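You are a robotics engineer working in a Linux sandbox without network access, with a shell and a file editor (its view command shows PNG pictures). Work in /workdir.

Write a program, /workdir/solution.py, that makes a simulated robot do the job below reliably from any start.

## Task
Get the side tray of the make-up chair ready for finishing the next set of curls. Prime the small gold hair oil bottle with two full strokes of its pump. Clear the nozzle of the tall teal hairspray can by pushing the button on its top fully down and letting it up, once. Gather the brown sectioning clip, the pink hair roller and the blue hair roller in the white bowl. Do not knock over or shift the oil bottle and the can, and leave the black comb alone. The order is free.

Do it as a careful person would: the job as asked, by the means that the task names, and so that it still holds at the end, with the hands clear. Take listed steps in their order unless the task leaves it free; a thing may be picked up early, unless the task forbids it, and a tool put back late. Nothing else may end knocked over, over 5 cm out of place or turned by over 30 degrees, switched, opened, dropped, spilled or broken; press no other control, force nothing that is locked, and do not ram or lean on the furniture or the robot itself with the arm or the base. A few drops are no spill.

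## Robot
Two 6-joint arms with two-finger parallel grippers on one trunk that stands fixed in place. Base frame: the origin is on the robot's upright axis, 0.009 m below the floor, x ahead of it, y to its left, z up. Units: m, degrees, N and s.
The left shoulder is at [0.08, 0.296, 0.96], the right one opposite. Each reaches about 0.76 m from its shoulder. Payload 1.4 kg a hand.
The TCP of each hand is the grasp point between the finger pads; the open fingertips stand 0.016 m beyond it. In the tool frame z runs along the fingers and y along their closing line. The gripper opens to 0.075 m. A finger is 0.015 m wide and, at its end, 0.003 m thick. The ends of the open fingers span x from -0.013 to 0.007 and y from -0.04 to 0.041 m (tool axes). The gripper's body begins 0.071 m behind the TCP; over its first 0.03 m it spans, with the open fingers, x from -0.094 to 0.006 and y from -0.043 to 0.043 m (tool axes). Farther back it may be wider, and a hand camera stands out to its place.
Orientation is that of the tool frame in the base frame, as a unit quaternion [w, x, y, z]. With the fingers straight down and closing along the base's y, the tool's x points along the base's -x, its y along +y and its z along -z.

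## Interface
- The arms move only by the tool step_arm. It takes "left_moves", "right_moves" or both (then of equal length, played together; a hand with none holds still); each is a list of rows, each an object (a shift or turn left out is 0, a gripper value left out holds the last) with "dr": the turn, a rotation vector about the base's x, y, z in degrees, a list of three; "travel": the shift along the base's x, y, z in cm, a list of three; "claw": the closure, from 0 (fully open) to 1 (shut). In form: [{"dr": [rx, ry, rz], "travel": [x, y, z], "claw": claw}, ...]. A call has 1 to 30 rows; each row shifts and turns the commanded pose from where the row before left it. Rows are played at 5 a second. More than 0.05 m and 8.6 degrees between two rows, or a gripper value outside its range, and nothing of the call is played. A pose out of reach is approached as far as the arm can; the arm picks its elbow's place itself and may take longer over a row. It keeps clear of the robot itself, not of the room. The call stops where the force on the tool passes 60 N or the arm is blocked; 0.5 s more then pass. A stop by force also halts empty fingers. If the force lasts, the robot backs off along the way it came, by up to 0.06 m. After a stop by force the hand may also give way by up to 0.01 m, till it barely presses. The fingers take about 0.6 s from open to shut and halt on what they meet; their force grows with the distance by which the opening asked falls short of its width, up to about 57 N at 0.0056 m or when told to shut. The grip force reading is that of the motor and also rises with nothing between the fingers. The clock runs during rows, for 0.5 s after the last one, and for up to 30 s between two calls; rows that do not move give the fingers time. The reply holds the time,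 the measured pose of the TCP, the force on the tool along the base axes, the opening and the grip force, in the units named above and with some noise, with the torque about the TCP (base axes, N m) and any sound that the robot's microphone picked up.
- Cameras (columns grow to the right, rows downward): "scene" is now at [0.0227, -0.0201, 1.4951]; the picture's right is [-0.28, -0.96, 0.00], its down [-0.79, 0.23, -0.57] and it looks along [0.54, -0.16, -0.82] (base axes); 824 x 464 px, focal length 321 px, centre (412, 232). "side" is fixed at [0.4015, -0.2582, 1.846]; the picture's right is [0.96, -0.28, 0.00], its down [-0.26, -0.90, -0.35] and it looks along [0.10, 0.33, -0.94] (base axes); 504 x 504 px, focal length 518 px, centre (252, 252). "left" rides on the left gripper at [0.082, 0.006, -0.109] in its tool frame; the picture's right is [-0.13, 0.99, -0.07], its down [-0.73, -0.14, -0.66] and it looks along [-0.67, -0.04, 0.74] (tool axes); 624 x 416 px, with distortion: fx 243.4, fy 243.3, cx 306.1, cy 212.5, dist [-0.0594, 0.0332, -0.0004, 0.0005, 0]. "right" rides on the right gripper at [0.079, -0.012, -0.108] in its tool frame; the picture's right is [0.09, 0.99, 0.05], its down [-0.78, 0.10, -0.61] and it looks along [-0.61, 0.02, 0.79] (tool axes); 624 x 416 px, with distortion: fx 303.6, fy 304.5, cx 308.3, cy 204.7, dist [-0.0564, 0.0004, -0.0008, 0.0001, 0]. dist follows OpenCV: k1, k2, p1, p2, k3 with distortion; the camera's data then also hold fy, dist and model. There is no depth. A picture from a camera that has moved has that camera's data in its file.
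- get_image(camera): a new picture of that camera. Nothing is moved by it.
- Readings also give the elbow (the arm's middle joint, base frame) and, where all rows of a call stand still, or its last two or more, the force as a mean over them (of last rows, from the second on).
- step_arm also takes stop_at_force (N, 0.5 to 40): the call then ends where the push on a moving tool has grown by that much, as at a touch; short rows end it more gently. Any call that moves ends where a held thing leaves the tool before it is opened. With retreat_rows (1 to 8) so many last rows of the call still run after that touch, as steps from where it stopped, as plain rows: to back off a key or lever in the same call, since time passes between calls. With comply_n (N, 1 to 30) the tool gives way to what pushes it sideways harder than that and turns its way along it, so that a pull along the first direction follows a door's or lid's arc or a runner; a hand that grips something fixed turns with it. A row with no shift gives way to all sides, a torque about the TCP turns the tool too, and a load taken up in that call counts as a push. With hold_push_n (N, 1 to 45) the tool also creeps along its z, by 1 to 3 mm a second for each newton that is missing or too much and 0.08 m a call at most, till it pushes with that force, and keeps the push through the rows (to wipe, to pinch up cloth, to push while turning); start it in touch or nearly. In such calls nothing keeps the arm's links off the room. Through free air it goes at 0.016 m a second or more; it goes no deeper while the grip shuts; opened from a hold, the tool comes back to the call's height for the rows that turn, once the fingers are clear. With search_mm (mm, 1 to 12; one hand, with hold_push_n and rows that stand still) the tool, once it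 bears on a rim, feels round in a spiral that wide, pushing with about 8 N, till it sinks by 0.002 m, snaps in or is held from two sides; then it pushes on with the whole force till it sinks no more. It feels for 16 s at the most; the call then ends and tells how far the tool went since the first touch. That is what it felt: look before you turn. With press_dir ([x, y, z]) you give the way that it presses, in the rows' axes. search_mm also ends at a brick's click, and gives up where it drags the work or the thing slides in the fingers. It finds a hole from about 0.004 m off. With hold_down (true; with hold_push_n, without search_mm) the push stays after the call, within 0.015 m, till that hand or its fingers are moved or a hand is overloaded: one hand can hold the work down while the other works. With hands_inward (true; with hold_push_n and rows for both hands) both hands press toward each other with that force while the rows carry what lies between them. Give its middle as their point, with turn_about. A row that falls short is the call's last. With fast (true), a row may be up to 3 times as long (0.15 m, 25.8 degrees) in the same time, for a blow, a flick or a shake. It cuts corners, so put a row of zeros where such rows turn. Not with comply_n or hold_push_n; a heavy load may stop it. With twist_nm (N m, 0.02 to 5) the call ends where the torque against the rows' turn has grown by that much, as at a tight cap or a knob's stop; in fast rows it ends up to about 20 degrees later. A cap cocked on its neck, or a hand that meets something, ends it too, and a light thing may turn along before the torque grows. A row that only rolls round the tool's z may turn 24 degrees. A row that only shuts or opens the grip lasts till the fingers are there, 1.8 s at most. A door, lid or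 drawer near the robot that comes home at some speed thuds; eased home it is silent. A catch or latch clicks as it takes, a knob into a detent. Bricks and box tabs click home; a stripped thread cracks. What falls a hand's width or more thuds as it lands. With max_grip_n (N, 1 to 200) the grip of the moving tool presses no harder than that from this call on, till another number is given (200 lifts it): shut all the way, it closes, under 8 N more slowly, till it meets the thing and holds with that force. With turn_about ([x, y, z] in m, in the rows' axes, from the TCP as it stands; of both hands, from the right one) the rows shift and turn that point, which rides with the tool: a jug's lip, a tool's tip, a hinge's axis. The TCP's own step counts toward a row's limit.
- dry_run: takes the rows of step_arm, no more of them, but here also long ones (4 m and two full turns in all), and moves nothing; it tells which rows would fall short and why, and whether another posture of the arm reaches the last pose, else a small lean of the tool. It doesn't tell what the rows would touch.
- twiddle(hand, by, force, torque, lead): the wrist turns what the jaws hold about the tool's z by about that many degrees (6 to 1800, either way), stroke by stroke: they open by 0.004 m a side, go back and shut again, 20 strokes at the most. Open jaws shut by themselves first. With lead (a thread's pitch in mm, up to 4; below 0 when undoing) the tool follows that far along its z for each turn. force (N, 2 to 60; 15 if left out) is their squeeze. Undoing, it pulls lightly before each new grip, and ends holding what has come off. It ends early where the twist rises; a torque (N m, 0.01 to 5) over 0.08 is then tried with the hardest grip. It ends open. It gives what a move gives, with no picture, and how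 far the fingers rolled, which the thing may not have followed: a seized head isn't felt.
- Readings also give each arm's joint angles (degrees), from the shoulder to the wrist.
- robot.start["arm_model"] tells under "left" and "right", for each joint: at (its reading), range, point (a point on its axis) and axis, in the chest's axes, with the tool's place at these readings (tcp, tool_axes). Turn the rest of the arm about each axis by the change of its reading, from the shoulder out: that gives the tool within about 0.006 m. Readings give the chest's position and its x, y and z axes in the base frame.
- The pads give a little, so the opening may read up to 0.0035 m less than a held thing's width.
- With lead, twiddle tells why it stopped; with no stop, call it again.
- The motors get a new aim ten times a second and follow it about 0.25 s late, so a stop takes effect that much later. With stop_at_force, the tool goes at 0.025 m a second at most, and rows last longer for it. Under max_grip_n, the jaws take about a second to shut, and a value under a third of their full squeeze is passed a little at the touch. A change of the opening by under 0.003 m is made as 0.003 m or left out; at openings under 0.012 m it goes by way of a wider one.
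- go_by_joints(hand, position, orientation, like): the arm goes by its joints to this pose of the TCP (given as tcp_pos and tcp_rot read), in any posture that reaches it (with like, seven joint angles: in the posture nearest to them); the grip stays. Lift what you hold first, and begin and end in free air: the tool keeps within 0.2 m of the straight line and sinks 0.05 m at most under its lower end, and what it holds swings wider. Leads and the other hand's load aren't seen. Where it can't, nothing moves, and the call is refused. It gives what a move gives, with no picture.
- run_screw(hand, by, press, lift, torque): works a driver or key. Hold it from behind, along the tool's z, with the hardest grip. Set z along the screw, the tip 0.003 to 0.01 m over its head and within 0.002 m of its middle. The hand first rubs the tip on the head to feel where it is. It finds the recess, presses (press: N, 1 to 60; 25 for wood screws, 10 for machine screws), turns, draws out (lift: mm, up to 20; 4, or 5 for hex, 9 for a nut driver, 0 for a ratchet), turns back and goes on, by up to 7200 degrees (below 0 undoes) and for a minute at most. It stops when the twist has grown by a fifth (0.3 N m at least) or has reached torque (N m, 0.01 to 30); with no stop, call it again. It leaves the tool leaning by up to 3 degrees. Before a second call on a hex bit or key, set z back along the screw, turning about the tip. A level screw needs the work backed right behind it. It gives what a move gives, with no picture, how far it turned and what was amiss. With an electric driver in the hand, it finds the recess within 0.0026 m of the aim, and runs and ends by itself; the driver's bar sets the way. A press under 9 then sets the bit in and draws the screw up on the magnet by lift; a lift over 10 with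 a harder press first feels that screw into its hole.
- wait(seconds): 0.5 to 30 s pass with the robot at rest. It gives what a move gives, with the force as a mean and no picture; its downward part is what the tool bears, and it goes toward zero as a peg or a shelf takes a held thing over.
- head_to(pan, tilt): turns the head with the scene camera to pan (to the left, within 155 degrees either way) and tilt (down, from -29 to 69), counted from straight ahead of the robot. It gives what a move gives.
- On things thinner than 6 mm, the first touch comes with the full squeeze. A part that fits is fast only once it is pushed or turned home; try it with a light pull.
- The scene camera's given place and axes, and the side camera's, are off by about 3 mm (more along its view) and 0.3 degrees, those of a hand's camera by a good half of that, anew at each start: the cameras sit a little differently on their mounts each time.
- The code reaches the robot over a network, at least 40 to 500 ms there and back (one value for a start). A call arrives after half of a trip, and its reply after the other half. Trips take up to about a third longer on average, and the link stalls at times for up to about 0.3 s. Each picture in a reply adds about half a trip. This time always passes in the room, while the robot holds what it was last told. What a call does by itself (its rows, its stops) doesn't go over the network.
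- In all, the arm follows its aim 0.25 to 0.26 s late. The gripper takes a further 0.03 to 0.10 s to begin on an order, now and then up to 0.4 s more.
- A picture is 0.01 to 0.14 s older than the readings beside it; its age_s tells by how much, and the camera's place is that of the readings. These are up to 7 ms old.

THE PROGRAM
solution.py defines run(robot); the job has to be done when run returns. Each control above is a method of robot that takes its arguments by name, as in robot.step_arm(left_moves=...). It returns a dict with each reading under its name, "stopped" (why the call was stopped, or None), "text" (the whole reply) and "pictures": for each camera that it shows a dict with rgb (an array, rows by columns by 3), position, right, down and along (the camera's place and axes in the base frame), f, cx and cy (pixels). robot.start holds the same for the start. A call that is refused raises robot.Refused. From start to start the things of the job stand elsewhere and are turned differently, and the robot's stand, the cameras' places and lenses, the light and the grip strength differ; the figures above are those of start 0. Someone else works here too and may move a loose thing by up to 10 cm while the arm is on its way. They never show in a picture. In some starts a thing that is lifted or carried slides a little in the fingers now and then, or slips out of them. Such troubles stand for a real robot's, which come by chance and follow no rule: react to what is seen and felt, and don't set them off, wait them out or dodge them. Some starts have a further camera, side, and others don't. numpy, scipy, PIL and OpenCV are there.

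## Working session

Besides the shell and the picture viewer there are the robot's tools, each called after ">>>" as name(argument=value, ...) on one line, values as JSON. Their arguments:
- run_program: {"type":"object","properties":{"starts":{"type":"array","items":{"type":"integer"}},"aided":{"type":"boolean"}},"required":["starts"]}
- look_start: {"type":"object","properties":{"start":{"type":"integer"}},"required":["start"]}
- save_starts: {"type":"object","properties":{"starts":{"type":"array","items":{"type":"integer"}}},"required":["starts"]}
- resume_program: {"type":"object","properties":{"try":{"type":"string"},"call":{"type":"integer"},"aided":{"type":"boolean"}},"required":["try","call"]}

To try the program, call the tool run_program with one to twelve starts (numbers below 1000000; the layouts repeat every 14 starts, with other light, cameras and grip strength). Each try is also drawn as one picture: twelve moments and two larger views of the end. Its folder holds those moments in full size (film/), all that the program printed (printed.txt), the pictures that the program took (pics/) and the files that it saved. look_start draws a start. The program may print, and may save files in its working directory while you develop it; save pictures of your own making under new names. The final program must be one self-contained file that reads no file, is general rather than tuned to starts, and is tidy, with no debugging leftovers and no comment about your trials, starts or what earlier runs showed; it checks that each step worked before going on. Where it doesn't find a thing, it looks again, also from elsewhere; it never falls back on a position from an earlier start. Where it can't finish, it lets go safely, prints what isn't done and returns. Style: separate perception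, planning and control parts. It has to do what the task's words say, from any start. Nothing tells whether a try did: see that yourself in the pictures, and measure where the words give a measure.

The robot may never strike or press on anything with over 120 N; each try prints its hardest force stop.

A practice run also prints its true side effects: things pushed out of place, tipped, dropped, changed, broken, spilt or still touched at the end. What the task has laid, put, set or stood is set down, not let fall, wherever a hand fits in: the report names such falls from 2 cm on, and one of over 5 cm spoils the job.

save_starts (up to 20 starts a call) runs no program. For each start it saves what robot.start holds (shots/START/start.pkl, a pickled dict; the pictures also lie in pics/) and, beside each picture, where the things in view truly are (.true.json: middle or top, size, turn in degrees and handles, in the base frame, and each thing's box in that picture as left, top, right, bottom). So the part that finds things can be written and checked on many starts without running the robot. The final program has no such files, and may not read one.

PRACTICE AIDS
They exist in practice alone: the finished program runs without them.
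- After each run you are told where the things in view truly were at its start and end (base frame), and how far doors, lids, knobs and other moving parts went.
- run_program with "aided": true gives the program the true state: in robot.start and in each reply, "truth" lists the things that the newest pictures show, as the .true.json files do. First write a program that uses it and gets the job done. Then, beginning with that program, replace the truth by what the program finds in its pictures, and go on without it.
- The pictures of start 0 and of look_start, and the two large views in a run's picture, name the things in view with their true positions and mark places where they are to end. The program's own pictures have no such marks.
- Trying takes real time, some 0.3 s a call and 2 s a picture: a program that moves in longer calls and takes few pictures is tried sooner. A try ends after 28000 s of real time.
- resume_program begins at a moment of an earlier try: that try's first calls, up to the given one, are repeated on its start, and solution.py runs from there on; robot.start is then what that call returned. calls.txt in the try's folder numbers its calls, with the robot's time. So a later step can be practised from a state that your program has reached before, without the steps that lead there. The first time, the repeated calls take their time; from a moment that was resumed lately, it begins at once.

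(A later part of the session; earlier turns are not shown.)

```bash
    def take(self, picture, opening, load, flex):
        """The view of a new picture, with the hand and its load covered."""
        view = View(picture)
        pose = Pose(view.eye, view.axes).carrying(self.given_mount.inverted())
        joints = joints_at(self.side, pose) - flex
        play = np.array([0.3, 0.2, 0.2, 0.3, 0.3, 0.3]) * DEG
        self.covariance[:6, :6] += spread(*(play + 0.01 * np.abs(joints - self.joints)))
        self.joints = joints
        view = view.placed(*self.mount)
        for hull in (*both_fingers(FINGER_HULL, opening), PALM_HULL):
            view.cover_hull(hull)
        view.cover_balls(load[:, :3], load[:, 3] + 0.003)
        return view.placed(*self.camera())

    def likely_changes(self, view, things):
        """A coarse random search for changes of the error that lay the outlines on edges."""
        points, ahead = [], []
        for thing in things:
            own, tangents, visible = thing.kind.shape.outline(thing.to_own(view.eye))
            visible = visible & ~screened(view, thing.to_base(own), thing, things)
            points.append(thing.to_base(own[visible]))
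            ahead.append(thing.to_base((own + 1e-4 * tangents)[visible]))
        points, ahead = np.vstack(points), np.vstack(ahead)
        centred = view.placed(np.zeros(3), np.eye(3))
        random = np.random.default_rng(0)
        best = np.zeros((1, 9))
        for count, size, slack in ((400, 1.2, 4), (400, 0.4, 2)) if self.located else (
                (5000, 1.1, 7), (2000, 0.3, 4), (1500, 0.12, 2)):
            changes = best[np.arange(count) % len(best)]
            changes = changes + size * random.multivariate_normal(np.zeros(9), self.covariance, count)
            cameras = self.camera(changes)
            pixels, normals = centred.project_lines(cameras.to_own(points), cameras.to_own(ahead))
            scores = dot(view.edge_at(pixels, normals, slack) - 0.3, view.shows(pixels))
            scores -= 0.5 * dot(changes @ np.linalg.inv(self.covariance), changes)
            best = changes[np.argsort(-scores)[:count // 50]]
        return best[:1]

    def learn(self, view, scene):
        """Fits the hand and the known things to a view at once; gives the kinds seen."""
        things = [*scene.things.values(), scene.tray]

        def arrange(values):
            return (view.placed(*self.camera(values[:9])),
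                    [thing.changed(c) for thing, c in zip(things, values[9:].reshape(-1, 5))])

        doubt = block_diag(self.covariance, *(scene.doubts[thing.kind] for thing in things))
        firsts = [None] + [np.pad(change, (0, len(doubt) - 9))
                           for change in self.likely_changes(view, things)]
        fit = max((fit_outlines(arrange, doubt, (3.5, 2.5, 1.7, 1.2, 1), first) for first in firsts),
                  key=lambda result: result.support)
        fitted_view, fitted = arrange(fit.values)
        scores = [edge_score(fitted_view, thing, fitted, slack=2)[0] for thing in fitted]
        if sum(score >= SEEN_SCORE for score in scores) < (1 if self.located else 3):
            return set()
        self.error, self.covariance = self.error + fit.values[:9], fit.covariance[:9, :9]
        self.located = True
        doubts = [fit.covariance[i:i + 5, i:i + 5] for i in range(9, len(doubt), 5)]
        return scene.confirm(fitted_view, fitted[:-1], doubts)


EOF
cat > src/30_planning.py <<'EOF'
# ======================================================================================
# Planning: many poses are tried, and the roomiest and easiest one is taken
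# ======================================================================================

LOOKOUT = 0.075         # height over a grasp or a placing from which the hand looks first
CARRY_HEIGHT = 0.09     # of a carried thing's underside, over the tray
HOPELESS = 50.0         # a cost from which on a pose is not used
DOWNWARD = tool_rotation(0.0, 0.0)

# The target and the lookout are tool poses; contact is the point of the tool that touches.
Plan = namedtuple("Plan", "cost side target lookout opening contact", defaults=[None])
# A thing in the hand, with its pose in the tool frame.
Held = namedtuple("Held", "kind pose")


class Trouble(Exception):
    """A step did not go as planned."""


def load_balls(held):
    if held is None:
        return NO_LOAD
    return np.vstack([beads(held.pose.to_base(np.array([a, b, b])), radius, radius)
                      for a, b, radius in held.kind.rods])


def bowl_distance(points, bowl):
    offset = points - bowl.position
    section = np.stack([norm(offset[..., :2]), offset[..., 2]], -1)
    wall = np.column_stack([BOWL_RADII, BOWL_HEIGHTS]) * bowl.scale
    return np.min([segment_distance(section, a, b) for a, b in zip(wall[:-1], wall[1:])], 0)


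def things_distance(points, things):
    """Distance to the nearest of the things; far ones are not measured exactly."""
    distance = np.full(points.shape[:-1], 0.1)
    for thing in things:
        near = np.abs(points[..., :2] - thing.position[:2]).max(-1) < 0.16
        gaps = [segment_distance(points[near], a, b) - radius for a, b, radius in thing.rods()]
        if thing.kind is BOWL:
            gaps.append(bowl_distance(points[near], thing))
        distance[near] = np.min([distance[near], *gaps], 0)
    return distance


def beyond_limits(joints):
    return np.maximum(np.maximum(JOINT_LOW - joints, joints - JOINT_HIGH), 0).sum(-1)


class Planner:
    """Plans for one arm as it stands, with the other one at rest."""

    def __init__(self, scene, eye, joints, other_hand):
        self.scene, self.eye, self.joints, self.side = scene, eye, joints, eye.side
        self.rods = [*scene.tray.rods(), (other_hand + 0.08 * UP, other_hand + 0.2 * UP, 0.11)]

    def clearance(self, joints, opening, load=NO_LOAD, ignored=()):
        """The least gap between the arm and what is around it, but for the ignored kinds."""
        centres, radii = self.eye.balls(joints, opening, load)
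        local = (centres - self.scene.tray.position) @ turn(UP, self.scene.tray.yaw)
        outside = box_distance(local[..., :2], TRAY_HALF - TRAY_CORNER) - TRAY_CORNER
        gaps = [segment_distance(centres, a, b) - radius for a, b, radius in self.rods]
        gaps += [np.hypot(outside, np.maximum(local[..., 2] - TRAY_WALL, 0)) - 0.005,
                 np.maximum(outside, local[..., 2]) + 0.015,    # fingertips may go to the floor
                 box_distance(local - BACKREST[0], BACKREST[1]),
                 box_distance(centres - ROBOT_PLATE[0], ROBOT_PLATE[1]),
                 things_distance(centres, self.scene.others(*ignored))]
        return (np.min(gaps, 0) - radii).min(-1)

    def costs(self, dislike, stages, opening, ignored=()):
        """Adds to the dislike of each candidate what its stages cost.

        A stage is a pose for each candidate and the gap wanted there. The arm goes to the first.
        """
        joints = [self.eye.joints_for(pose) for pose, _ in stages]
        costs = dislike + 0.15 * norm(joints[0] - self.joints) + 0.3 * joints[0][:, 4] ** 2
        costs[sum(map(beyond_limits, joints)) > 0] = np.inf
        for posture, (_, wanted) in zip(joints, stages):
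            usable = costs < HOPELESS
            gap = self.clearance(posture[usable], opening, ignored=ignored)
            costs[usable] += 4 * np.maximum(1 - gap / wanted, 0) ** 2
        return costs

    def best(self, costs, target, lookout, opening):
        i = costs.argmin()
        return Plan(costs[i], self.side, target.pick(i), lookout.pick(i), opening)

    def rest(self, opening):
        """A pose drawn back toward the shoulder, out of the way and out of the head's view."""
        outward = np.sign(ARM_BASES[self.side][1])
        swing, reach = combinations(np.arange(0, 61, 15) * DEG * outward, [0.2, 0.24])
        poses = Pose(ARM_BASES[self.side] + reach[:, None] * heading(swing) + 0.06 * UP,
                     tool_rotation(swing, 15 * DEG))
        costs = self.costs(0.05 * np.abs(swing) - 5 * reach, [(poses, 0.06)], opening)
        return self.best(costs, poses, poses, opening)

    def overview(self, spot):
        """A pose from which the hand's camera looks down on the tray around a spot."""
        half_turn, twist, lean, sway = combinations(
            [0, np.pi], np.arange(-60, 61, 20) * DEG, *[np.arange(-45, 46, 15) * DEG] * 2)
        yaw = self.scene.tray.yaw + np.pi / 2 + half_turn + twist
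        rotation = turn(UP, yaw) @ turn(EX, sway) @ turn(EY, -lean) @ DOWNWARD
        poses = Pose(spot - rotation @ (-0.04, 0, 0.19), rotation)
        dislike = twist ** 2 + (lean + 0.2) ** 2 + sway ** 2
        return self.best(self.costs(dislike, [(poses, 0.055)], FULL_OPENING), poses, poses,
                         FULL_OPENING)

    def press(self, plunger):
        """A pose with the shut fingers' lowest edge on the middle of a plunger."""
        top = self.scene.things[plunger.kind].to_base(plunger.top * UP[None])[0]
        ahead = bearing(top - ARM_BASES[self.side])
        veer, tilt, roll = combinations(np.arange(-45, 46, 15) * DEG, np.arange(15, 91, 2.5) * DEG,
                                        np.arange(-40, 41, 20) * DEG)
        rotation = tool_rotation(ahead + veer, tilt, roll)
        contact = xyz(0.0055, 0.003 * np.sign(roll), 0.016)
        target = Pose(top - rotate(rotation, contact), rotation)
        lookout = target.shifted(0.03 * UP - 0.05 * np.sin(tilt)[:, None] * heading(ahead))
        dislike = 2 * np.abs(tilt - plunger.tilt) + (veer * np.sin(tilt)) ** 2 + np.abs(roll)
        stages = [(lookout, 0.022), (target.shifted(0.012 * UP + 0.003 * heading(ahead)), 0.012),
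                  (target.shifted(-plunger.stroke * UP), 0.012)]
        costs = self.costs(dislike, stages, 0.0, ignored=[plunger.kind])
        return self.best(costs, target, lookout, 0.0)._replace(contact=contact[costs.argmin()])

    def grasp(self, kind):
        """A grasp across a lying thing, from which it can also be laid in the bowl."""
        thing = self.scene.things[kind]
        opening = kind.width + 0.02
        half_turn, lean, sway, along = combinations(
            [0, np.pi], np.arange(-30, 46, 7.5) * DEG, np.arange(-20, 21, 10) * DEG, [-0.01, 0, 0.01])
        upright = turn(UP, thing.yaw + half_turn) @ turn(EX, sway)
        rotation = upright @ turn(EY, -lean) @ DOWNWARD
        target = Pose(thing.to_base(xyz(along, 0, 0)), rotation)
        lowest = target.to_base(np.vstack(both_fingers(FINGER_END, opening)))[..., 2].min(-1)
        rise = thing.position[2] - 0.7 * kind.lift - lowest
        target = target.shifted(upright[..., 2] * (rise / np.cos(sway))[:, None])
        lookout = target.shifted(LOOKOUT * upright[..., 2])
        dislike = lean ** 2 + 0.06 / kind.width * sway ** 2 + 20 * np.abs(along)
        stages = [(lookout, 0.025), (target.shifted(CARRY_HEIGHT * UP), 0.015), (target, 0.015)]
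        costs = self.costs(dislike, stages, opening, ignored=[kind])
        totals = np.full(len(costs), np.inf)
        for i in distinct_best(-costs, lean[:, None], 0.1, 7):
            totals[i] = costs[i] + min(self.placing(hold(thing, target.pick(i))).cost, HOPELESS)
        return self.best(totals, target, lookout, opening)

    def resting_poses(self, kind):
        """Ways for a thing to lie in the bowl, on its floor or its contents, with their dislike."""
        bowl = self.scene.things[BOWL]
        contents = [thing for thing in self.scene.others(kind) if self.scene.in_bowl(thing.kind)]
        yaw, aside, pitch = combinations(np.arange(0, 360, 15) * DEG,
                                         np.arange(-0.024, 0.025, 0.008), [-0.25, 0, 0.25])
        poses = Pose(bowl.position + aside[:, None] * heading(yaw + np.pi / 2),
                     turn(UP, yaw) @ turn(EY, pitch))
        balls = load_balls(Held(kind, Pose(np.zeros(3), np.eye(3))))
        heights = np.full(len(yaw), CARRY_HEIGHT)
        for _ in range(14):
            centres = poses.shifted(heights[:, None] * UP).to_base(balls[:, :3])
            heights -= (things_distance(centres, [bowl, *contents]) - balls[:, 3]).min(-1)
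        room_left = 0 if contents or kind is CLIP else np.minimum(np.abs(aside), 0.016)
        return poses.shifted(heights[:, None] * UP), 80 * heights - 40 * room_left + np.abs(pitch)

    def placing(self, held):
        """A pose at which the held thing rests in the bowl."""
        poses, dislike = self.resting_poses(held.kind)
        level = np.arcsin(held.pose.rotation[1, 2] * np.sign(held.pose.rotation[1, 1]))
        spins = [0.0] if held.kind is CLIP else np.array([-0.25, 0, 0.25])
        index, spin = combinations(np.flatnonzero(dislike < dislike.min() + 1.6), spins)
        lying = Pose(poses.position[index], poses.rotation[index] @ turn(EX, spin - level))
        target = lying.carrying(held.pose.inverted())
        height = self.scene.tray.position[2] + CARRY_HEIGHT + held.kind.lift
        lookout = target.shifted((height - lying.position[:, 2:]) * UP)
        opening = held.kind.width + 0.009
        costs = self.costs(dislike[index] + spin ** 2, [(lookout, 0.02), (target, 0.008)], opening,
                           ignored=[held.kind, *filter(self.scene.in_bowl, LOOSE)])
        return self.best(costs, target, lookout, opening)

    def path(self, pose, opening, load):
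        """Joint postures that lead to a pose, bent round what stands in the straight way."""
        shares = np.linspace(0, 1, 21)
        line = self.joints + np.outer(shares, self.eye.joints_for(pose) - self.joints)
        gaps = self.clearance(line, opening, load)
        wanted = np.minimum(0.03, np.minimum(gaps[0] + 0.03 * shares, gaps[-1] + 0.03 * shares[::-1]))
        if (gaps > wanted - 0.005).all():
            return line
        waves = np.sin(np.pi * np.outer(shares, [1, 2, 3])) / (1, 2, 4)
        random, bends = np.random.default_rng(0), np.zeros((2, 3, 6))
        for size in (0.25, 0.2, 0.15, 0.1, 0.06, 0.03):
            bends = np.vstack([bends, bends[1] + size * random.normal(size=(50, 3, 6))])
            paths = line + waves @ bends
            lack = np.maximum(wanted - self.clearance(paths, opening, load), 0)
            costs = (norm(np.diff(paths, axis=1)).sum(-1) + 30 * lack.sum(-1) + 100 * lack.max(-1)
                     + 10 * beyond_limits(paths).sum(-1))
            order = np.argsort(costs)
            bends = np.stack([bends[order[0]], bends[order[:6]].mean(0)])
        if (lack[order[0]] > np.maximum(0.6 * wanted, 0.005)).any():
            raise Trouble("there is no free way for the arm")
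        return paths[order[0]]


def hold(thing, tool_pose):
    return Held(thing.kind, tool_pose.inverted().carrying(Pose(thing.position, turn(UP, thing.yaw))))


def following(pose, before, now):
    """A pose moved along with a thing whose place is now known better."""
    twist = turn(UP, now.yaw - before.yaw)
    return Pose(now.position + twist @ (pose.position - before.position), twist @ pose.rotation)


EOF
cat > src/40_control.py <<'EOF'
# ======================================================================================
# Control
# ======================================================================================

STIFFNESS = np.array([80, 80, 80, 10, 10, 10])      # N m per radian that a joint trails its aim
FLEX = 0.056            # the links give by this share of the joints' trail, unseen in the readings
GRIP_FORCE = 14.0
ROWS_PER_CALL = 30


class Arm:
    """Moves one arm. Poses are true ones, as its camera has located the hand."""

    def __init__(self, robot, side):
        self.robot, self.side = robot, side
        self.reply = robot.start
        self.aim = self.joints
        self.trim = np.zeros(6)     # what has to be added to an aim to overcome the friction
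        self.held = None
        self.eye = HandEye(side, pose_at(side, self.joints), self.opening,
                           robot.start["pictures"].get(side) or self.picture())

    @property
    def joints(self):
        w, x, y, z = self.reply[f"{self.side}_tcp_rot"]
        return joints_at(self.side, Pose(np.array(self.reply[f"{self.side}_tcp_pos"]),
                                         Rotation.from_quat([x, y, z, w]).as_matrix()))

    @property
    def flex(self):
        return FLEX * (self.aim - self.joints)

    @property
    def pose(self):
        return self.eye.true_pose(self.joints - self.flex)

    @property
    def opening(self):
        return self.reply[f"{self.side}_grip_width"]

    def picture(self):
        return self.robot.get_image(camera=self.side)["pictures"][self.side]

    def view(self):
        return self.eye.take(self.picture(), self.opening, load_balls(self.held), self.flex)

    def send(self, rows):
        self.reply = self.robot.step_arm(**{f"{self.side}_moves": rows}, max_grip_n=GRIP_FORCE)

    def play(self, aims, opening=None, still=2):
        """Goes through the joint aims, one for each row, and stays for some rows."""
        aims = np.vstack([self.aim, *aims, *[aims[-1]] * still])
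        poses = pose_at(self.side, aims)
        turns = rotation_vector(poses.rotation[1:] @ inverse(poses.rotation[:-1]))
        rows = [{"travel": (100 * shift).round(5).tolist(), "dr": (twist / DEG).round(5).tolist()}
                for shift, twist in zip(np.diff(poses.position, axis=0), turns)]
        if opening is not None:
            rows[0]["claw"] = float(np.clip(1 - opening / FULL_OPENING, 0, 1))
        for first in range(0, len(rows), ROWS_PER_CALL):
            self.send(rows[first:first + ROWS_PER_CALL])
            self.aim = aims[min(first + ROWS_PER_CALL, len(rows))]
            stopped = self.reply["stopped"]
            if stopped:
                self.send([{"travel": [0, 0, 0]}] * 3)
                self.aim, self.trim = self.joints, np.zeros(6)
                raise Trouble(stopped)

    def follow(self, path, pace, opening=None):
        """Eases along a path of joint aims; pace is the longest shift in a row."""
        poses = pose_at(self.side, path)
        turns = norm(rotation_vector(poses.rotation[1:] @ inverse(poses.rotation[:-1])))
        lengths = np.maximum(norm(np.diff(poses.position, axis=0)) / pace, turns / (7.5 * DEG))
        marks = np.append(0, np.cumsum(lengths + 1e-9))
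        time = np.linspace(0, 1, int(1.5 * marks[-1]) + 3)[1:]
        places = marks[-1] * time ** 2 * (3 - 2 * time)
        self.play(np.column_stack([np.interp(places, marks, joint) for joint in path.T]), opening)

    def travel(self, path, opening=None):
        self.trim = np.zeros(6)
        self.follow(np.vstack([self.aim, path[1:]]), 0.025 if self.held else 0.04, opening)

    def slide(self, pose, pace=0.012):
        """Goes to a nearby pose in a straight line."""
        begin = self.eye.true_pose(self.aim - self.trim)
        shares = np.linspace(0.1, 1, 10)[:, None]
        twist = rotation_vector(pose.rotation @ begin.rotation.T)
        path = self.eye.joints_for(Pose(
            begin.position + shares * (pose.position - begin.position),
            Rotation.from_rotvec(shares * twist).as_matrix() @ begin.rotation))
        path = np.clip(path + self.trim, JOINT_LOW - JOINT_RESERVE, JOINT_HIGH + JOINT_RESERVE)
        self.follow(np.vstack([self.aim, path]), pace)

    def settle(self, pose, tolerance=0.0015, corrections=4):
        """Slides to a pose and makes up for what the soft joints fall short by."""
        self.slide(pose)
        for _ in range(corrections):
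            if norm(pose.position - self.pose.position) < tolerance:
                return
            lack = self.eye.joints_for(pose) - self.joints + self.flex
            self.trim = np.clip(self.trim + lack, -2 * DEG, 2 * DEG)
            self.slide(pose)

    def lift(self, height):
        pose, self.trim = self.pose, np.zeros(6)
        self.slide(pose.shifted(height * UP), pace=0.015)

    def set_opening(self, opening):
        self.play([self.aim], opening, still=3)


class Push:
    """Pushes straight down with a chosen force from where the fingertips rest on something.

    The joints are springs, so each is aimed beyond its place in step with its lever. The hand
    then stays put, and the push has no sideways part that would tip a bottle.
    """

    LASTING_TRAIL = 37 * DEG    # trailing by more for longer than a moment counts as blocked
    ROW_TURN = 3.5 * DEG

    def __init__(self, arm, contact):
        self.arm, self.rest, self.force = arm, arm.aim, 0.0
        arms = levers(arm.side, arm.joints + arm.eye.error[:6], contact)
        self.per_newton = -arms[:, 2] / STIFFNESS * (1 + FLEX)
        ends = pose_at(arm.side, np.array([self.rest, self.rest + self.per_newton])).rotation
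        self.turn_per_newton = norm(rotation_vector(ends[1] @ ends[0].T))
        self.most_lasting = self.LASTING_TRAIL * (1 + FLEX) / self.turn_per_newton

    def ramp_to(self, force):
        rows = int(abs(force - self.force) * max(self.turn_per_newton / self.ROW_TURN, 0.5)) + 1
        forces, self.force = np.linspace(self.force, force, rows + 1)[1:], force
        self.arm.play(self.rest + np.outer(forces, self.per_newton))

    def peak(self, force):
        """Rises toward a force for a moment and comes back to the present one."""
        step = min((force - self.force) / 2, 8.3 * DEG / self.turn_per_newton)
        forces = self.force + step * np.array([1, 2, 1, 0])
        self.arm.play(self.rest + np.outer(forces, self.per_newton))


EOF
cat > src/50_task.py <<'EOF'
# ======================================================================================
# Task
# ======================================================================================

ATTEMPTS = 6
HEAD_LOOKS = ((-15, 50), (10, 55), (-40, 55), (-15, 65), (-15, 35))     # pan and tilt, degrees


class Job:
    def __init__(self, robot):
        self.robot = robot
        self.arms = {side: Arm(robot, side) for side in ARM_BASES}
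        self.scene = None
        self.resting = set()
        self.strokes = {PUMP: [], BUTTON: []}       # for each stroke made, whether it was full
        self.origin = None                          # the tool's pose at the last grasp

    # ---------------------------------------------------------------- looking

    def head_view(self, picture=None):
        view = View(picture or self.robot.get_image(camera="scene")["pictures"]["scene"])
        for arm in self.arms.values():
            view.cover_balls(*arm.eye.balls(arm.joints, arm.opening))
        return view

    def find_scene(self):
        view = self.head_view(self.robot.start["pictures"].get("scene"))
        tray = find_tray(view)
        for pan, tilt in HEAD_LOOKS:
            if tray is None:
                self.robot.head_to(pan=pan, tilt=tilt)
                view = self.head_view()
                tray = find_tray(view)
        if tray is None:
            raise Trouble("the tray was not found")
        self.scene = Scene(tray)
        self.scene.search(view)

    def look(self, arm):
        """Updates the hand's and the things' places from a new picture; gives the kinds seen."""
        view = arm.view()
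        seen = arm.eye.learn(view, self.scene)
        if arm.eye.located and self.scene.missing:
            seen |= self.scene.search(view.placed(*arm.eye.camera()))
        if self.scene.missing.intersection(STANDING):
            self.scene.search(self.head_view())
        return seen

    def look_at(self, arm, kind):
        if kind not in self.look(arm):
            self.scene.missing.add(kind)
            raise Trouble(f"the {kind.name} is not where it was")
        return self.scene.things[kind]

    def look_over(self, along, sides=tuple(ARM_BASES)):
        """Looks down on the tray at a place along its length."""
        spot = self.scene.tray.to_base(along * EX[None])[0]
        plan = self.choose(lambda planner: planner.overview(spot), sides)
        return self.look(self.go_to(plan))

    def find(self, kind):
        for along in (-0.1, 0.0, -0.16, 0.1):
            if kind in self.scene.missing:
                self.attempt(self.look_over, along)
        if kind in self.scene.missing:
            self.rest_arms()
            self.scene.search(self.head_view())
        if kind in self.scene.missing:
            raise Trouble(f"the {kind.name} was not found")

    def locate_hand(self, side):
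        for along in (-0.06, 0.0, -0.12, 0.06):
            if not self.arms[side].eye.located:
                self.attempt(self.look_over, along, [side])
        if not self.arms[side].eye.located:
            raise Trouble(f"the {side} hand's camera does not make out the tray")

    # ---------------------------------------------------------------- getting there

    def planner(self, side):
        arm = self.arms[side]
        other = next(other for other in self.arms.values() if other is not arm)
        return Planner(self.scene, arm.eye, arm.joints, other.pose.position)

    def choose(self, make_plan, sides):
        plan = min((make_plan(self.planner(side)) for side in sides),
                   key=lambda plan: plan.cost + 0.4 * (plan.side in self.resting))
        if plan.cost >= HOPELESS:
            raise Trouble("no hand can get there")
        return plan

    def travel(self, plan):
        arm = self.arms[plan.side]
        path = self.planner(plan.side).path(plan.lookout, max(plan.opening, arm.opening),
                                            load_balls(arm.held))
        arm.travel(path, None if arm.held else plan.opening)

    def rest_arms(self, but=None):
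        for side, arm in self.arms.items():
            if side != but and side not in self.resting:
                self.travel(self.planner(side).rest(arm.opening))
                self.resting.add(side)

    def go_to(self, plan):
        self.rest_arms(but=plan.side)
        self.resting.discard(plan.side)
        self.travel(plan)
        return self.arms[plan.side]

    def approach(self, kind, make_plan, sides=tuple(ARM_BASES)):
        """Goes to a plan's lookout and plans anew, till the look from there bears the plan out."""
        arm = None
        for _ in range(ATTEMPTS):
            self.find(kind)
            plan = self.choose(make_plan, sides)
            if arm is self.arms[plan.side] and (
                    norm(plan.lookout.position - arm.pose.position) < 0.025
                    and norm(rotation_vector(plan.lookout.rotation @ arm.pose.rotation.T)) < 0.2):
                return arm, plan
            if not self.arms[plan.side].eye.located:
                self.locate_hand(plan.side)
                continue
            arm = self.go_to(plan)
            if kind not in self.look(arm):
                self.scene.missing.add(kind)
        raise Trouble(f"the hand did not get a steady view of the {kind.name}")

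    def line_up(self, arm, kind, wanted_pose, tolerance):
        """Looks and corrects till the hand is at the pose that the thing's place calls for."""
        first = thing = self.scene.things[kind]
        for _ in range(5):
            arm.settle(wanted_pose(thing), 0.6 * tolerance)
            thing = self.look_at(arm, kind)
            if norm(thing.position - first.position) > 0.015 or abs(thing.yaw - first.yaw) > 0.3:
                raise Trouble(f"the {kind.name} has moved")
            miss = norm((wanted_pose(thing).position - arm.pose.position) * (1, 1, 0.4))
            if miss < tolerance:
                break
        if miss > 2 * tolerance:
            raise Trouble(f"the hand could not be lined up with the {kind.name}")
        return thing

    # ---------------------------------------------------------------- pressing

    def work(self, plunger):
        """Makes the strokes that a plunger still lacks."""
        arm, plan = self.approach(plunger.kind, lambda planner: planner.press(plunger))
        rotation = plan.target.rotation

        def over(thing, height):
            top = thing.to_base(plunger.top * UP[None])[0]
            return Pose(top + height * UP - rotation @ plan.contact, rotation)

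        arm.slide(over(self.scene.things[plunger.kind], 0.022))
        while len(self.strokes[plunger]) < plunger.strokes:
            thing = self.line_up(arm, plunger.kind, lambda seen: over(seen, 0.007), 0.002)
            arm.settle(over(thing, 0.0), corrections=2)
            arm.slide(over(thing, -0.003))
            self.stroke(arm, plunger, plan.contact)
            arm.lift(0.022)
        arm.slide(plan.lookout)

    def stroke(self, arm, plunger, contact):
        """Pushes harder step by step, watching the plunger, till it is down; then lets it up."""
        def depth():
            thing = self.look_at(arm, plunger.kind)
            offset = arm.pose.to_base(contact[None])[0] - thing.to_base(plunger.top * UP[None])[0]
            if norm(offset[:2]) > 0.006:
                raise Trouble(f"the fingers are off the middle of the {plunger.name}")
            return -offset[2]

        push = Push(arm, contact)
        limit = min(plunger.most_force, push.most_lasting)
        top, travel, full = depth(), 0.0, False
        try:
            while push.force < limit and not full:
                push.ramp_to(min(push.force + plunger.force_step, limit))
                before, travel = travel, depth() - top
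                full = before > 0.85 * plunger.stroke and travel - before < 0.0008
            if not full:
                push.peak(push.force + 4 + 2500 * max(plunger.stroke - travel, 0))
                full = travel > 0.5 * plunger.stroke
        finally:
            if travel > 0.5 * plunger.stroke:
                self.strokes[plunger].append(full)
            if norm(arm.aim - arm.joints) > 2 * DEG:
                push.ramp_to(0.0)

    # ---------------------------------------------------------------- gathering

    def check_grip(self, arm):
        kind = arm.held.kind
        if not 0.5 * kind.width < arm.opening < kind.width + 0.008:
            raise Trouble(f"the {kind.name} is not between the fingers")

    def pick(self, kind):
        arm, plan = self.approach(kind, lambda planner: planner.grasp(kind))
        planned = self.scene.things[kind]
        way_up = unit(plan.lookout.position - plan.target.position)
        hover = plan.target.shifted((1.7 * kind.lift + 0.01) * way_up)
        thing = self.line_up(arm, kind, lambda seen: following(hover, planned, seen), 0.004)
        arm.settle(following(plan.target, planned, thing), corrections=2)
        self.origin = arm.pose
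        arm.held = hold(self.scene.things.pop(kind), arm.pose)
        arm.set_opening(0.0)
        self.check_grip(arm)
        arm.lift(CARRY_HEIGHT)
        self.check_grip(arm)
        return arm

    def let_go(self, arm):
        kind, pose = arm.held.kind, arm.pose.carrying(arm.held.pose)
        arm.set_opening(kind.width + 0.009)
        arm.held = None
        self.scene.note(Thing(kind, pose.position, bearing(pose.rotation[:, 0])))
        arm.lift(LOOKOUT)

    def gather(self, kind):
        self.find(BOWL)
        self.find(kind)
        if self.scene.in_bowl(kind):
            return
        arm = self.pick(kind)
        _, plan = self.approach(BOWL, lambda planner: planner.placing(arm.held), [arm.side])
        self.check_grip(arm)
        arm.settle(plan.lookout.shifted(-0.015 * UP), 0.003, corrections=2)
        arm.settle(plan.target, 0.003, corrections=1)
        self.let_go(arm)
        self.look(arm)

    # ---------------------------------------------------------------- the whole job

    def recover(self):
        """After trouble: puts a held thing back where it lay and raises the hands."""
        for side, arm in self.arms.items():
            if arm.held and arm.opening < 0.5 * arm.held.kind.width:
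                self.scene.missing.add(arm.held.kind)
                arm.held = None
            if arm.held:
                kind = arm.held.kind
                if norm(arm.pose.position - self.origin.position) > 0.02:
                    self.travel(Plan(0, side, self.origin, self.origin.shifted(CARRY_HEIGHT * UP), 0))
                    arm.settle(self.origin, 0.003, corrections=2)
                self.let_go(arm)
                self.scene.missing.add(kind)
            elif side not in self.resting:
                arm.lift(max(0.03, self.scene.tray.position[2] + CARRY_HEIGHT - arm.pose.position[2]))

    def attempt(self, step, *arguments):
        """Runs a step; tells whether it went well."""
        try:
            step(*arguments)
        except (Trouble, self.robot.Refused) as trouble:
            print(f"{step.__name__}: {trouble}")
            return False
        return True

    def persist(self, step, *arguments):
        for _ in range(ATTEMPTS):
            if self.attempt(step, *arguments):
                return
            self.attempt(self.recover)

    def undone(self):
        lacks = [f"the {plunger.name} got {sum(made)} of {plunger.strokes} sure full strokes"
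                 for plunger, made in self.strokes.items() if sum(made) < plunger.strokes]
        return lacks + [f"the {kind.name} is not in the bowl" for kind in LOOSE
                        if not self.scene or kind in self.scene.missing
                        or not self.scene.in_bowl(kind)]

    def do(self):
        if not self.attempt(self.find_scene):
            return
        for plunger in (PUMP, BUTTON):
            self.persist(self.work, plunger)
        for kind in LOOSE:
            self.persist(self.gather, kind)
        self.persist(self.rest_arms)


def run(robot):
    job = Job(robot)
    job.do()
    lacks = job.undone()
    print("Not done: " + "; ".join(lacks) if lacks else "The tray is ready.")
EOF
python - <<'EOF'
s=open('/workdir/src/12_arm_model.py').read()
s=s.replace('''JOINT_HIGH = np.array([120, 110, 168, 84, 80, 114]) * DEG
''','''JOINT_HIGH = np.array([120, 110, 160, 82, 80, 112]) * DEG
JOINT_RESERVE = np.array([5, 5, 12, 5, 5, 5]) * DEG     # beyond these limits, for corrections
ROBOT_PLATE = ((0.04, 0, 0.86), (0.13, 0.46, 0.035))    # middle and half size
''').replace("[-120, -80, 36, -84, -80, -114]","[-120, -80, 36, -82, -80, -112]")
open('/workdir/src/12_arm_model.py','w').write(s)
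EOF
cat > exp/dev.py <<'EOF'


# ---- development wrapper
import pickle, time
np.set_printoptions(suppress=True,linewidth=250)
LOG=[];_run=run;_print=print;TXT=[]
def print(*a): TXT.append(' '.join(map(str,a)))
class Rec:
    def __init__(s,r): s.r=r; s.start=r.start; s.Refused=r.Refused; LOG.append(('start',{},r.start)); s.last=dict(r.start); s.T={t['name']:t for t in r.start.get('truth',[])}
    def __getattr__(s,n):
        f=getattr(s.r,n)
        def g(**k):
            o=f(**k); LOG.append((n,k,o)); s.last.update(o); s.T.update({t['name']:t for t in o.get('truth',[])})
            return o
        return g
SHORT={CAN:'can',BOTTLE:'bot',BOWL:'bowl',BLUE_ROLLER:'blue',PINK_ROLLER:'pink',CLIP:'clip',TRAY:'tray'}
TN={CAN:'teal hairspray button',BOTTLE:'hair oil bottle',BOWL:'tint bowl',BLUE_ROLLER:'medium hair roller',PINK_ROLLER:'small hair roller',CLIP:'sectioning clip'}
def overlay(view,things,name):
    im=view.rgb[:,:,::-1].astype(np.uint8).copy()
    cv2.drawContours(im,cv2.findContours(view.covered,cv2.RETR_LIST,1)[0],-1,(0,0,255))
    for t in things:
        _,px,_,_,sh=traced(view,t,things)
        for p in px[sh]: cv2.circle(im,tuple(np.rint(p*8).astype(int).tolist()),6,(0,255,0),-1,cv2.LINE_AA,3)
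    cv2.putText(im,name,(5,18),0,.6,(0,255,255),2);cv2.imwrite(f'o_{name}.jpg',im)
def wrap(cls,name,after):
    f=getattr(cls,name)
    def g(*a,**k):
        t=time.process_time();o=f(*a,**k);after(o,time.process_time()-t,*a,**k);return o
    g.__name__=name;setattr(cls,name,g)
def _learn(o,dt,eye,view,scene):
    v=view.placed(*eye.camera());ts=[*scene.things.values(),scene.tray]
    print(f'  #{len(LOG)-1} look {eye.side[0]} t={REC.last["clock"]:.0f} err',(eye.error[:6]/DEG).round(1),(eye.error[6:]*1000).round(),' '.join('%s %.2f/%.1f'%(SHORT[t.kind],*edge_score(v,t,ts,2)) for t in ts if edge_score(v,t,ts,2)[1]>.1),'miss',[SHORT[k] for k in scene.missing],f'{dt:.1f}s')
    overlay(v,ts,f'{len(LOG)-1:03d}')
wrap(HandEye,'learn',_learn)
_st=search_tray
def search_tray(view,kind,*a):
    t=time.process_time();o=_st(view,kind,*a);tr=REC.T.get(TN[kind])
    print(f'  search {SHORT[kind]} {o[1]:.2f} at',o[0].position.round(3),f'{o[0].yaw/DEG:.0f}','true',tr and (tr['centre'],tr.get('yaw')),f'{time.process_time()-t:.1f}s');return o
def _choose(p,dt,job,*a):
    pl=job.planner(p.side);R=p.target.rotation
    print(f'plan {p.side} cost {p.cost:.2f} at',p.target.position.round(3),f'tilt {np.arccos(-R[2,2].clip(-1,1))/DEG:.0f} q',(pl.eye.joints_for(p.target)/DEG).round(),f'{dt:.1f}s')
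wrap(Job,'choose',_choose)
wrap(Arm,'settle',lambda o,dt,arm,pose,*a,**k:print(f'   #{len(LOG)-1} settle',((arm.pose.position-pose.position)*1000).round(1),'trim',(arm.trim/DEG).round(1),'F',arm.reply.get(arm.side+'_mean force')))
wrap(Arm,'set_opening',lambda o,dt,arm,w:print(f'   #{len(LOG)-1} opening {w:.3f} ->',arm.opening,arm.reply[arm.side+'_finger_force'],arm.held and REC.T.get(TN[arm.held.kind],{}).get('centre')))
def _push(o,dt,p,f):
    print(f'   #{len(LOG)-1} push {f:.1f}/{p.most_lasting:.1f} F',p.arm.reply.get(p.arm.side+'_mean force'),'lag',((p.arm.aim-p.arm.joints)/DEG).round(1),[(REC.T[n]['now'],REC.T[n]['handles'][0]) for n in ('oil pump','teal hairspray button') if n in REC.T])
wrap(Push,'ramp_to',_push);wrap(Push,'peak',_push)
def _at(th,dt,job,arm,kind):
    if kind in (CAN,BOTTLE):
        off=arm.pose.to_base(np.array([[.0055,0,.016]]))[0]-th.to_base((PUMP if kind is BOTTLE else BUTTON).top*UP[None])[0]
        print('     tip',(off@turn(UP,arm.joints[0])*1000).round(1),f'scale {th.scale:.3f}')
wrap(Job,'look_at',_at)
def run(robot):
    global REC
    REC=Rec(robot)
    try: _run(REC)
    finally:
        pickle.dump(LOG,open('log.pkl','wb'));open('dev.txt','w').write('\n'.join(TXT)+'\n')
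        _print('\n'.join(t[:160] for t in TXT if not t.startswith((' ','plan'))))
EOF
cat > build.sh <<'EOF'
#!/bin/bash
cd /workdir; cat src/*.py > sol.py; cat sol.py exp/dev.py > soldev.py
if [ "$1" = final ]; then cp sol.py solution.py; else cp soldev.py solution.py; fi
EOF
./build.sh; cat > t14.py <<'EOF'
from common import *
from sol import *
import time,sys
from kin0 import quat
np.set_printoptions(suppress=True,linewidth=220)
def truescene(T):
    O,R=traytrue(T);sc=Scene(Thing(TRAY,O,np.arctan2(R[1,0],R[0,0])))
    for k,n in {CAN:'teal hairspray button',BOTTLE:'hair oil bottle',BOWL:'tint bowl',BLUE_ROLLER:'medium hair roller',PINK_ROLLER:'small hair roller',CLIP:'sectioning clip'}.items():
        c=cliptrue(T)[0] if k is CLIP else T[n]['centre']
        sc.note(Thing(k,np.array([c[0],c[1],O[2]+k.lift]),T[n].get('yaw',0)*DEG if k in LOOSE else 0.))
    return sc
class R_:
    def __init__(s,d): s.start=d
def one(s):
    d,T=load(s);job=Job(R_(d));job.scene=sc=truescene(T);out=[f'{s} mount '+str([((a.eye.mount.position-a.eye.given_mount.position)*1000).round(1) for a in job.arms.values()])]
    J={k:a.joints for k,a in job.arms.items()}
    def P(side): return Planner(sc,job.arms[side].eye,J[side],pose_at(o:=('left' if side=='right' else 'right'),J[o]).position)
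    def do(tag,f,ign=(),sides=J,load=NO_LOAD):
        t=time.time();p=min((f(P(k)) for k in sides),key=lambda p:p.cost);pl=P(p.side);q=pl.eye.joints_for(p.target);t1=time.time()
        try: path=pl.path(p.lookout,p.opening,load);g=pl.clearance(path,p.opening,load).min()
        except Trouble: g=-1
        J[p.side]=pl.eye.joints_for(p.lookout)
        out.append(f'{tag} {p.side[0]} c{p.cost:.1f} t{np.arccos(-p.target.rotation[2,2].clip(-1,1))/DEG:.0f} r{q[5]/DEG:.0f} g{pl.clearance(q[None],p.opening,ignored=ign)[0]*1000:.0f}/{g*1000:.0f} {t1-t:.0f}+{time.time()-t1:.0f}s');return p
    for k in J: do('rest',lambda p:p.rest(.075),sides=[k])
    rest=dict(J)
    for k in J: do('over',lambda p:p.overview(sc.tray.to_base(-.06*EX[None])[0]),sides=[k]);J['left']=rest['left']
    for pl in (PUMP,BUTTON): do(pl.name[-4:],lambda p:p.press(pl),[pl.kind])
    for k in LOOSE:
        J.update(rest)
        g=do(k.name[:4],lambda p:p.grasp(k),[k]);h=hold(sc.things.pop(k),g.target);J[g.side]=joints_at(g.side,g.target.shifted(.09*UP))
        p=do('put',lambda p:p.placing(h),list(filter(sc.in_bowl,LOOSE)),[g.side],load_balls(h));pose=p.target.carrying(h.pose);sc.note(Thing(k,pose.position,bearing(pose.rotation[:,0])))
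        o=pose.position-sc.things[BOWL].position;out[-1]+=f' @{norm(o[:2])*1000:.0f},{o[2]*1000:.0f}'
    return ' | '.join(out)
if __name__=='__main__':
    from multiprocessing import Pool
    for o in Pool(2).imap(one,[int(x) for x in sys.argv[1:]] or range(14)): print(o)
EOF
export OMP_NUM_THREADS=1; time python t14.py
```

```text
0 mount [array([-2.8, -0.1,  2.5]), array([-1.1,  0. ,  0.4])] | rest l c-0.8 t15 r0 g45/10 0+1s | rest r c-0.8 t15 r0 g45/45 0+0s | over l c0.5 t15 r-73 g45/33 0+1s | over r c0.8 t21 r-33 g45/45 0+0s | pump r c1.4 t50 r-0 g32/42 0+0s | tton r c0.0 t70 r0 g45/38 0+0s | blue r c2.6 t39 r-48 g15/45 1+0s | put r c1.7 t40 r-32 g6/30 0+0s @24,25 | pink r c3.0 t42 r-58 g15/45 0+0s | put r c2.0 t40 r8 g10/27 0+0s @24,21 | brow l c5.7 t30 r70 g17/21 1+1s | put l c4.2 t37 r3 g29/17 0+0s @16,47
1 mount [array([-1.6,  2. ,  0.4]), array([-1. , -1. , -2.7])] | rest l c-0.9 t15 r0 g45/19 0+0s | rest r c-0.8 t15 r0 g45/45 0+0s | over l c0.7 t30 r-91 g45/37 0+1s | over r c0.5 t15 r-32 g45/45 0+0s | pump r c0.9 t38 r-0 g21/37 0+0s | tton r c0.2 t70 r0 g45/37 0+1s | blue r c2.6 t23 r-62 g17/45 1+0s | put r c2.1 t23 r-28 g5/31 0+0s @8,23 | pink r c2.8 t18 r-70 g13/45 0+0s | put r c2.3 t21 r-30 g6/33 0+0s @24,21 | brow r c4.1 t25 r73 g17/45 1+0s | put r c3.5 t23 r-30 g22/32 0+1s @16,40
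2 mount [array([-0.1,  1.7,  0.1]), array([ 0.1, -0.1, -0.6])] | rest l c-0.8 t15 r0 g45/4 0+0s | rest r c-0.8 t15 r0 g45/45 0+0s | over l c0.5 t15 r-64 g45/45 0+0s | over r c0.9 t30 r-12 g45/45 0+0s | pump r c1.6 t57 r-0 g32/45 0+0s | tton r c0.4 t80 r0 g45/42 0+0s | blue l c2.8 t23 r68 g18/45 0+0s | put l c2.3 t39 r36 g7/39 0+1s @16,29 | pink l c3.5 t25 r62 g17/45 0+0s | put l c2.9 t37 r34 g9/28 0+0s @16,31 | brow l c5.2 t39 r35 g14/42 1+0s | put l c4.1 t38 r36 g34/30 0+0s @0,48
3 mount [array([-0.7,  0.1,  4.4]), array([-1. ,  0.8,  0.5])] | rest l c-0.8 t15 r0 g45/45 0+0s | rest r c-0.8 t15 r0 g45/45 0+0s | over l c0.6 t21 r-28 g45/45 0+0s | over r c0.9 t33 r33 g45/45 0+0s | pump r c0.6 t30 r-0 g17/32 0+0s | tton r c0.2 t70 r0 g45/26 0+0s | blue l c2.8 t23 r-66 g18/45 0+0s | put l c2.3 t39 r-44 g7/39 0+1s @16,29 | pink r c3.0 t42 r-18 g15/45 0+0s | put r c1.9 t40 r20 g10/39 0+1s @24,21 | brow l cinf t36 r-70 g-22/-17 0+0s | put l cinf t30 r-24 g16/-14 0+0s @16,53
4 mount [array([-1.3,  0.3,  3.1]), array([-0. ,  1.4,  0.9])] | rest l c-0.8 t15 r0 g45/11 0+0s | rest r c-0.7 t15 r-0 g45/45 0+0s | over l c0.8 t30 r-93 g45/35 0+1s | over r c0.4 t0 r-25 g45/45 0+0s | pump r c0.5 t15 r3 g16/29 0+1s | tton r c0.3 t70 r-0 g45/29 0+1s | blue r c2.4 t12 r-42 g13/40 2+0s | put r c1.7 t8 r-75 g6/31 0+0s @16,24 | pink r c2.2 t12 r-62 g17/43 0+0s | put r c1.8 t8 r-81 g7/35 0+0s @16,20 | brow r c3.8 t10 r62 g14/45 1+0s | put r c3.5 t0 r-78 g18/32 0+1s @8,39
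5 mount [array([-1. , -0.3,  3.5]), array([-0. ,  0.6, -1.3])] | rest l c-0.7 t15 r-0 g45/28 0+1s | rest r c-0.8 t15 r0 g45/45 0+0s | over l c0.5 t0 r-75 g45/34 0+1s | over r c0.6 t15 r1 g45/45 0+0s | pump r c0.6 t30 r0 g17/34 0+0s | tton r c0.2 t70 r0 g45/34 0+1s | blue r c2.3 t18 r-29 g16/33 2+0s | put r c1.7 t21 r-32 g6/30 0+0s @24,25 | pink l c2.5 t20 r40 g18/33 1+1s | put l c1.7 t0 r67 g10/34 0+0s @16,19 | brow l c3.7 t8 r8 g17/36 2+1s | put l c3.3 t8 r54 g8/31 0+0s @16,39
6 mount [array([ 1.3, -3. , -0.8]), array([ 0.4, -1.9, -1.1])] | rest l c-0.9 t15 r0 g45/26 0+0s | rest r c-0.7 t15 r-0 g45/45 0+0s | over l c0.6 t15 r87 g45/32 0+1s | over r c0.4 t0 r-19 g45/45 0+0s | pump r c0.5 t15 r3 g14/29 0+1s | tton r c0.3 t70 r-0 g45/29 0+1s | blue r c2.4 t12 r-37 g13/40 2+0s | put r c1.7 t8 r-68 g6/29 0+0s @16,24 | pink r c2.2 t12 r-55 g16/41 0+0s | put r c1.8 t8 r-74 g7/34 0+0s @16,20 | brow r c3.9 t18 r-41 g16/45 2+0s | put r c3.2 t15 r-76 g31/28 0+0s @8,39
7 mount [array([-1.3,  1. ,  1.3]), array([0.7, 0.8, 0.5])] | rest l c-0.7 t15 r0 g44/-1000 0+1s | rest r c-0.8 t15 r0 g45/45 0+0s | over l c0.5 t0 r-79 g45/38 0+1s | over r c0.5 t15 r2 g45/45 0+0s | pump r c0.5 t15 r32 g15/30 0+1s | tton r c0.3 t70 r-0 g45/30 0+1s | blue r c2.6 t23 r-28 g18/41 3+0s | put r c2.0 t23 r-16 g5/30 0+0s @8,23 | pink r c2.6 t25 r-35 g17/44 0+0s | put r c1.9 t21 r-18 g10/31 0+0s @24,21 | brow l c4.0 t10 r58 g16/29 2+1s | put l c3.4 t0 r78 g8/30 0+0s @16,40
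8 mount [array([-1.3, -0.4,  3.6]), array([ 3.5,  0.3, -4.9])] | rest l c-0.8 t15 r0 g45/29 0+0s | rest r c-0.7 t15 r-0 g45/45 0+0s | over l c0.7 t21 r110 g45/31 0+1s | over r c0.5 t15 r-7 g45/45 0+0s | pump r c0.7 t20 r33 g18/31 0+1s | tton r c0.3 t70 r0 g45/31 0+1s | blue r c2.4 t12 r-39 g14/41 1+0s | put r c1.7 t8 r-71 g6/31 0+0s @16,24 | pink r c2.3 t12 r-56 g16/42 0+0s | put r c1.8 t8 r-77 g7/34 0+0s @16,20 | brow r c3.9 t23 r52 g17/32 1+0s | put r c3.3 t23 r73 g24/30 0+0s @16,40
9 mount [array([ 1. , -0.1,  1. ]), array([-1.4, -0.9,  1.1])] | rest l c-0.8 t15 r0 g45/45 0+0s | rest r c-0.8 t15 r0 g45/45 0+0s | over l c0.6 t21 r-29 g45/45 0+0s | over r c0.6 t21 r35 g45/40 0+1s | pump r c0.5 t15 r62 g14/30 0+1s | tton r c0.3 t70 r-0 g45/30 0+1s | blue l c2.7 t23 r-66 g18/45 1+0s | put l c2.2 t23 r-20 g5/32 0+0s @8,24 | pink l c2.7 t30 r-75 g20/45 0+0s | put l c2.0 t26 r-24 g10/33 0+0s @24,21 | brow l c4.5 t25 r-74 g12/45 1+0s | put l c3.4 t23 r-22 g23/29 0+0s @16,40
10 mount [array([ 0.9, -1.1,  2.6]), array([-0.9,  1.3, -0.5])] | rest l c-0.8 t15 r0 g45/9 0+0s | rest r c-0.8 t15 r0 g45/45 0+0s | over l c0.6 t15 r89 g45/36 0+1s | over r c0.5 t15 r-21 g45/45 0+0s | pump r c0.7 t30 r-14 g16/34 0+0s | tton r c0.2 t70 r0 g45/34 0+1s | blue r c2.4 t12 r-40 g13/40 1+0s | put r c1.7 t8 r-73 g6/31 0+0s @16,23 | pink r c2.3 t18 r-58 g14/45 0+0s | put r c1.8 t15 r-80 g7/36 0+0s @16,20 | brow r c3.9 t12 r85 g17/45 2+0s | put r c3.2 t8 r97 g11/21 0+0s @8,39
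11 mount [array([-0.5,  1.6,  1.9]), array([-0.9, -1. , -0. ])] | rest l c-0.8 t15 r0 g45/-1 0+1s | rest r c-0.8 t15 r0 g45/45 0+0s | over l c0.5 t15 r-75 g45/33 0+1s | over r c0.6 t15 r-12 g45/45 0+0s | pump r c0.8 t35 r0 g22/36 0+0s | tton r c0.2 t70 r-0 g45/36 0+1s | blue r c2.5 t20 r-37 g12/43 1+0s | put r c1.5 t14 r-88 g9/29 0+0s @16,23 | pink l c3.3 t25 r51 g17/30 0+1s | put l c2.7 t39 r6 g12/35 0+1s @24,27 | brow l c4.9 t15 r-111 g17/31 1+1s | put l c4.5 t29 r-3 g27/21 0+1s @16,49
12 mount [array([ 0.9,  1.3, -0.2]), array([-1.5, -0.5,  2.4])] | rest l c-0.8 t15 r0 g45/41 0+0s | rest r c-0.8 t15 r0 g45/45 0+0s | over l c0.4 t0 r-55 g45/45 0+0s | over r c1.0 t33 r4 g45/45 0+0s | pump r c1.3 t50 r-0 g30/42 0+0s | tton r c0.2 t75 r-0 g45/40 0+0s | blue l c2.5 t12 r71 g20/45 1+0s | put l c2.1 t8 r99 g8/40 0+0s @0,23 | pink l c4.0 t10 r-98 g18/44 1+0s | put l c3.6 t0 r-66 g12/37 0+0s @24,43 | brow l c4.1 t10 r65 g16/45 1+0s | put l c3.8 t0 r-68 g13/30 0+0s @16,43
13 mount [array([-0.3, -0.3,  0.7]), array([ 0.4,  1.2, -2.8])] | rest l c-0.8 t15 r0 g45/-16 0+0s | rest r c-0.8 t15 r0 g45/45 0+0s | over l c0.5 t15 r-75 g45/33 0+1s | over r c0.5 t15 r7 g45/45 0+0s | pump r c0.5 t15 r32 g16/30 0+1s | tton r c0.3 t70 r0 g45/30 0+1s | blue r c2.5 t15 r-22 g17/45 2+0s | put r c2.1 t15 r-23 g5/30 0+0s @8,23 | pink r c2.7 t12 r-29 g16/40 0+0s | put r c2.2 t16 r-23 g5/30 0+0s @24,21 | brow r c3.9 t12 r-55 g17/45 2+0s | put r c3.3 t8 r-25 g27/29 0+0s @16,40
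real	0m47.294s
user	1m26.070s
sys	0m2.087s
```

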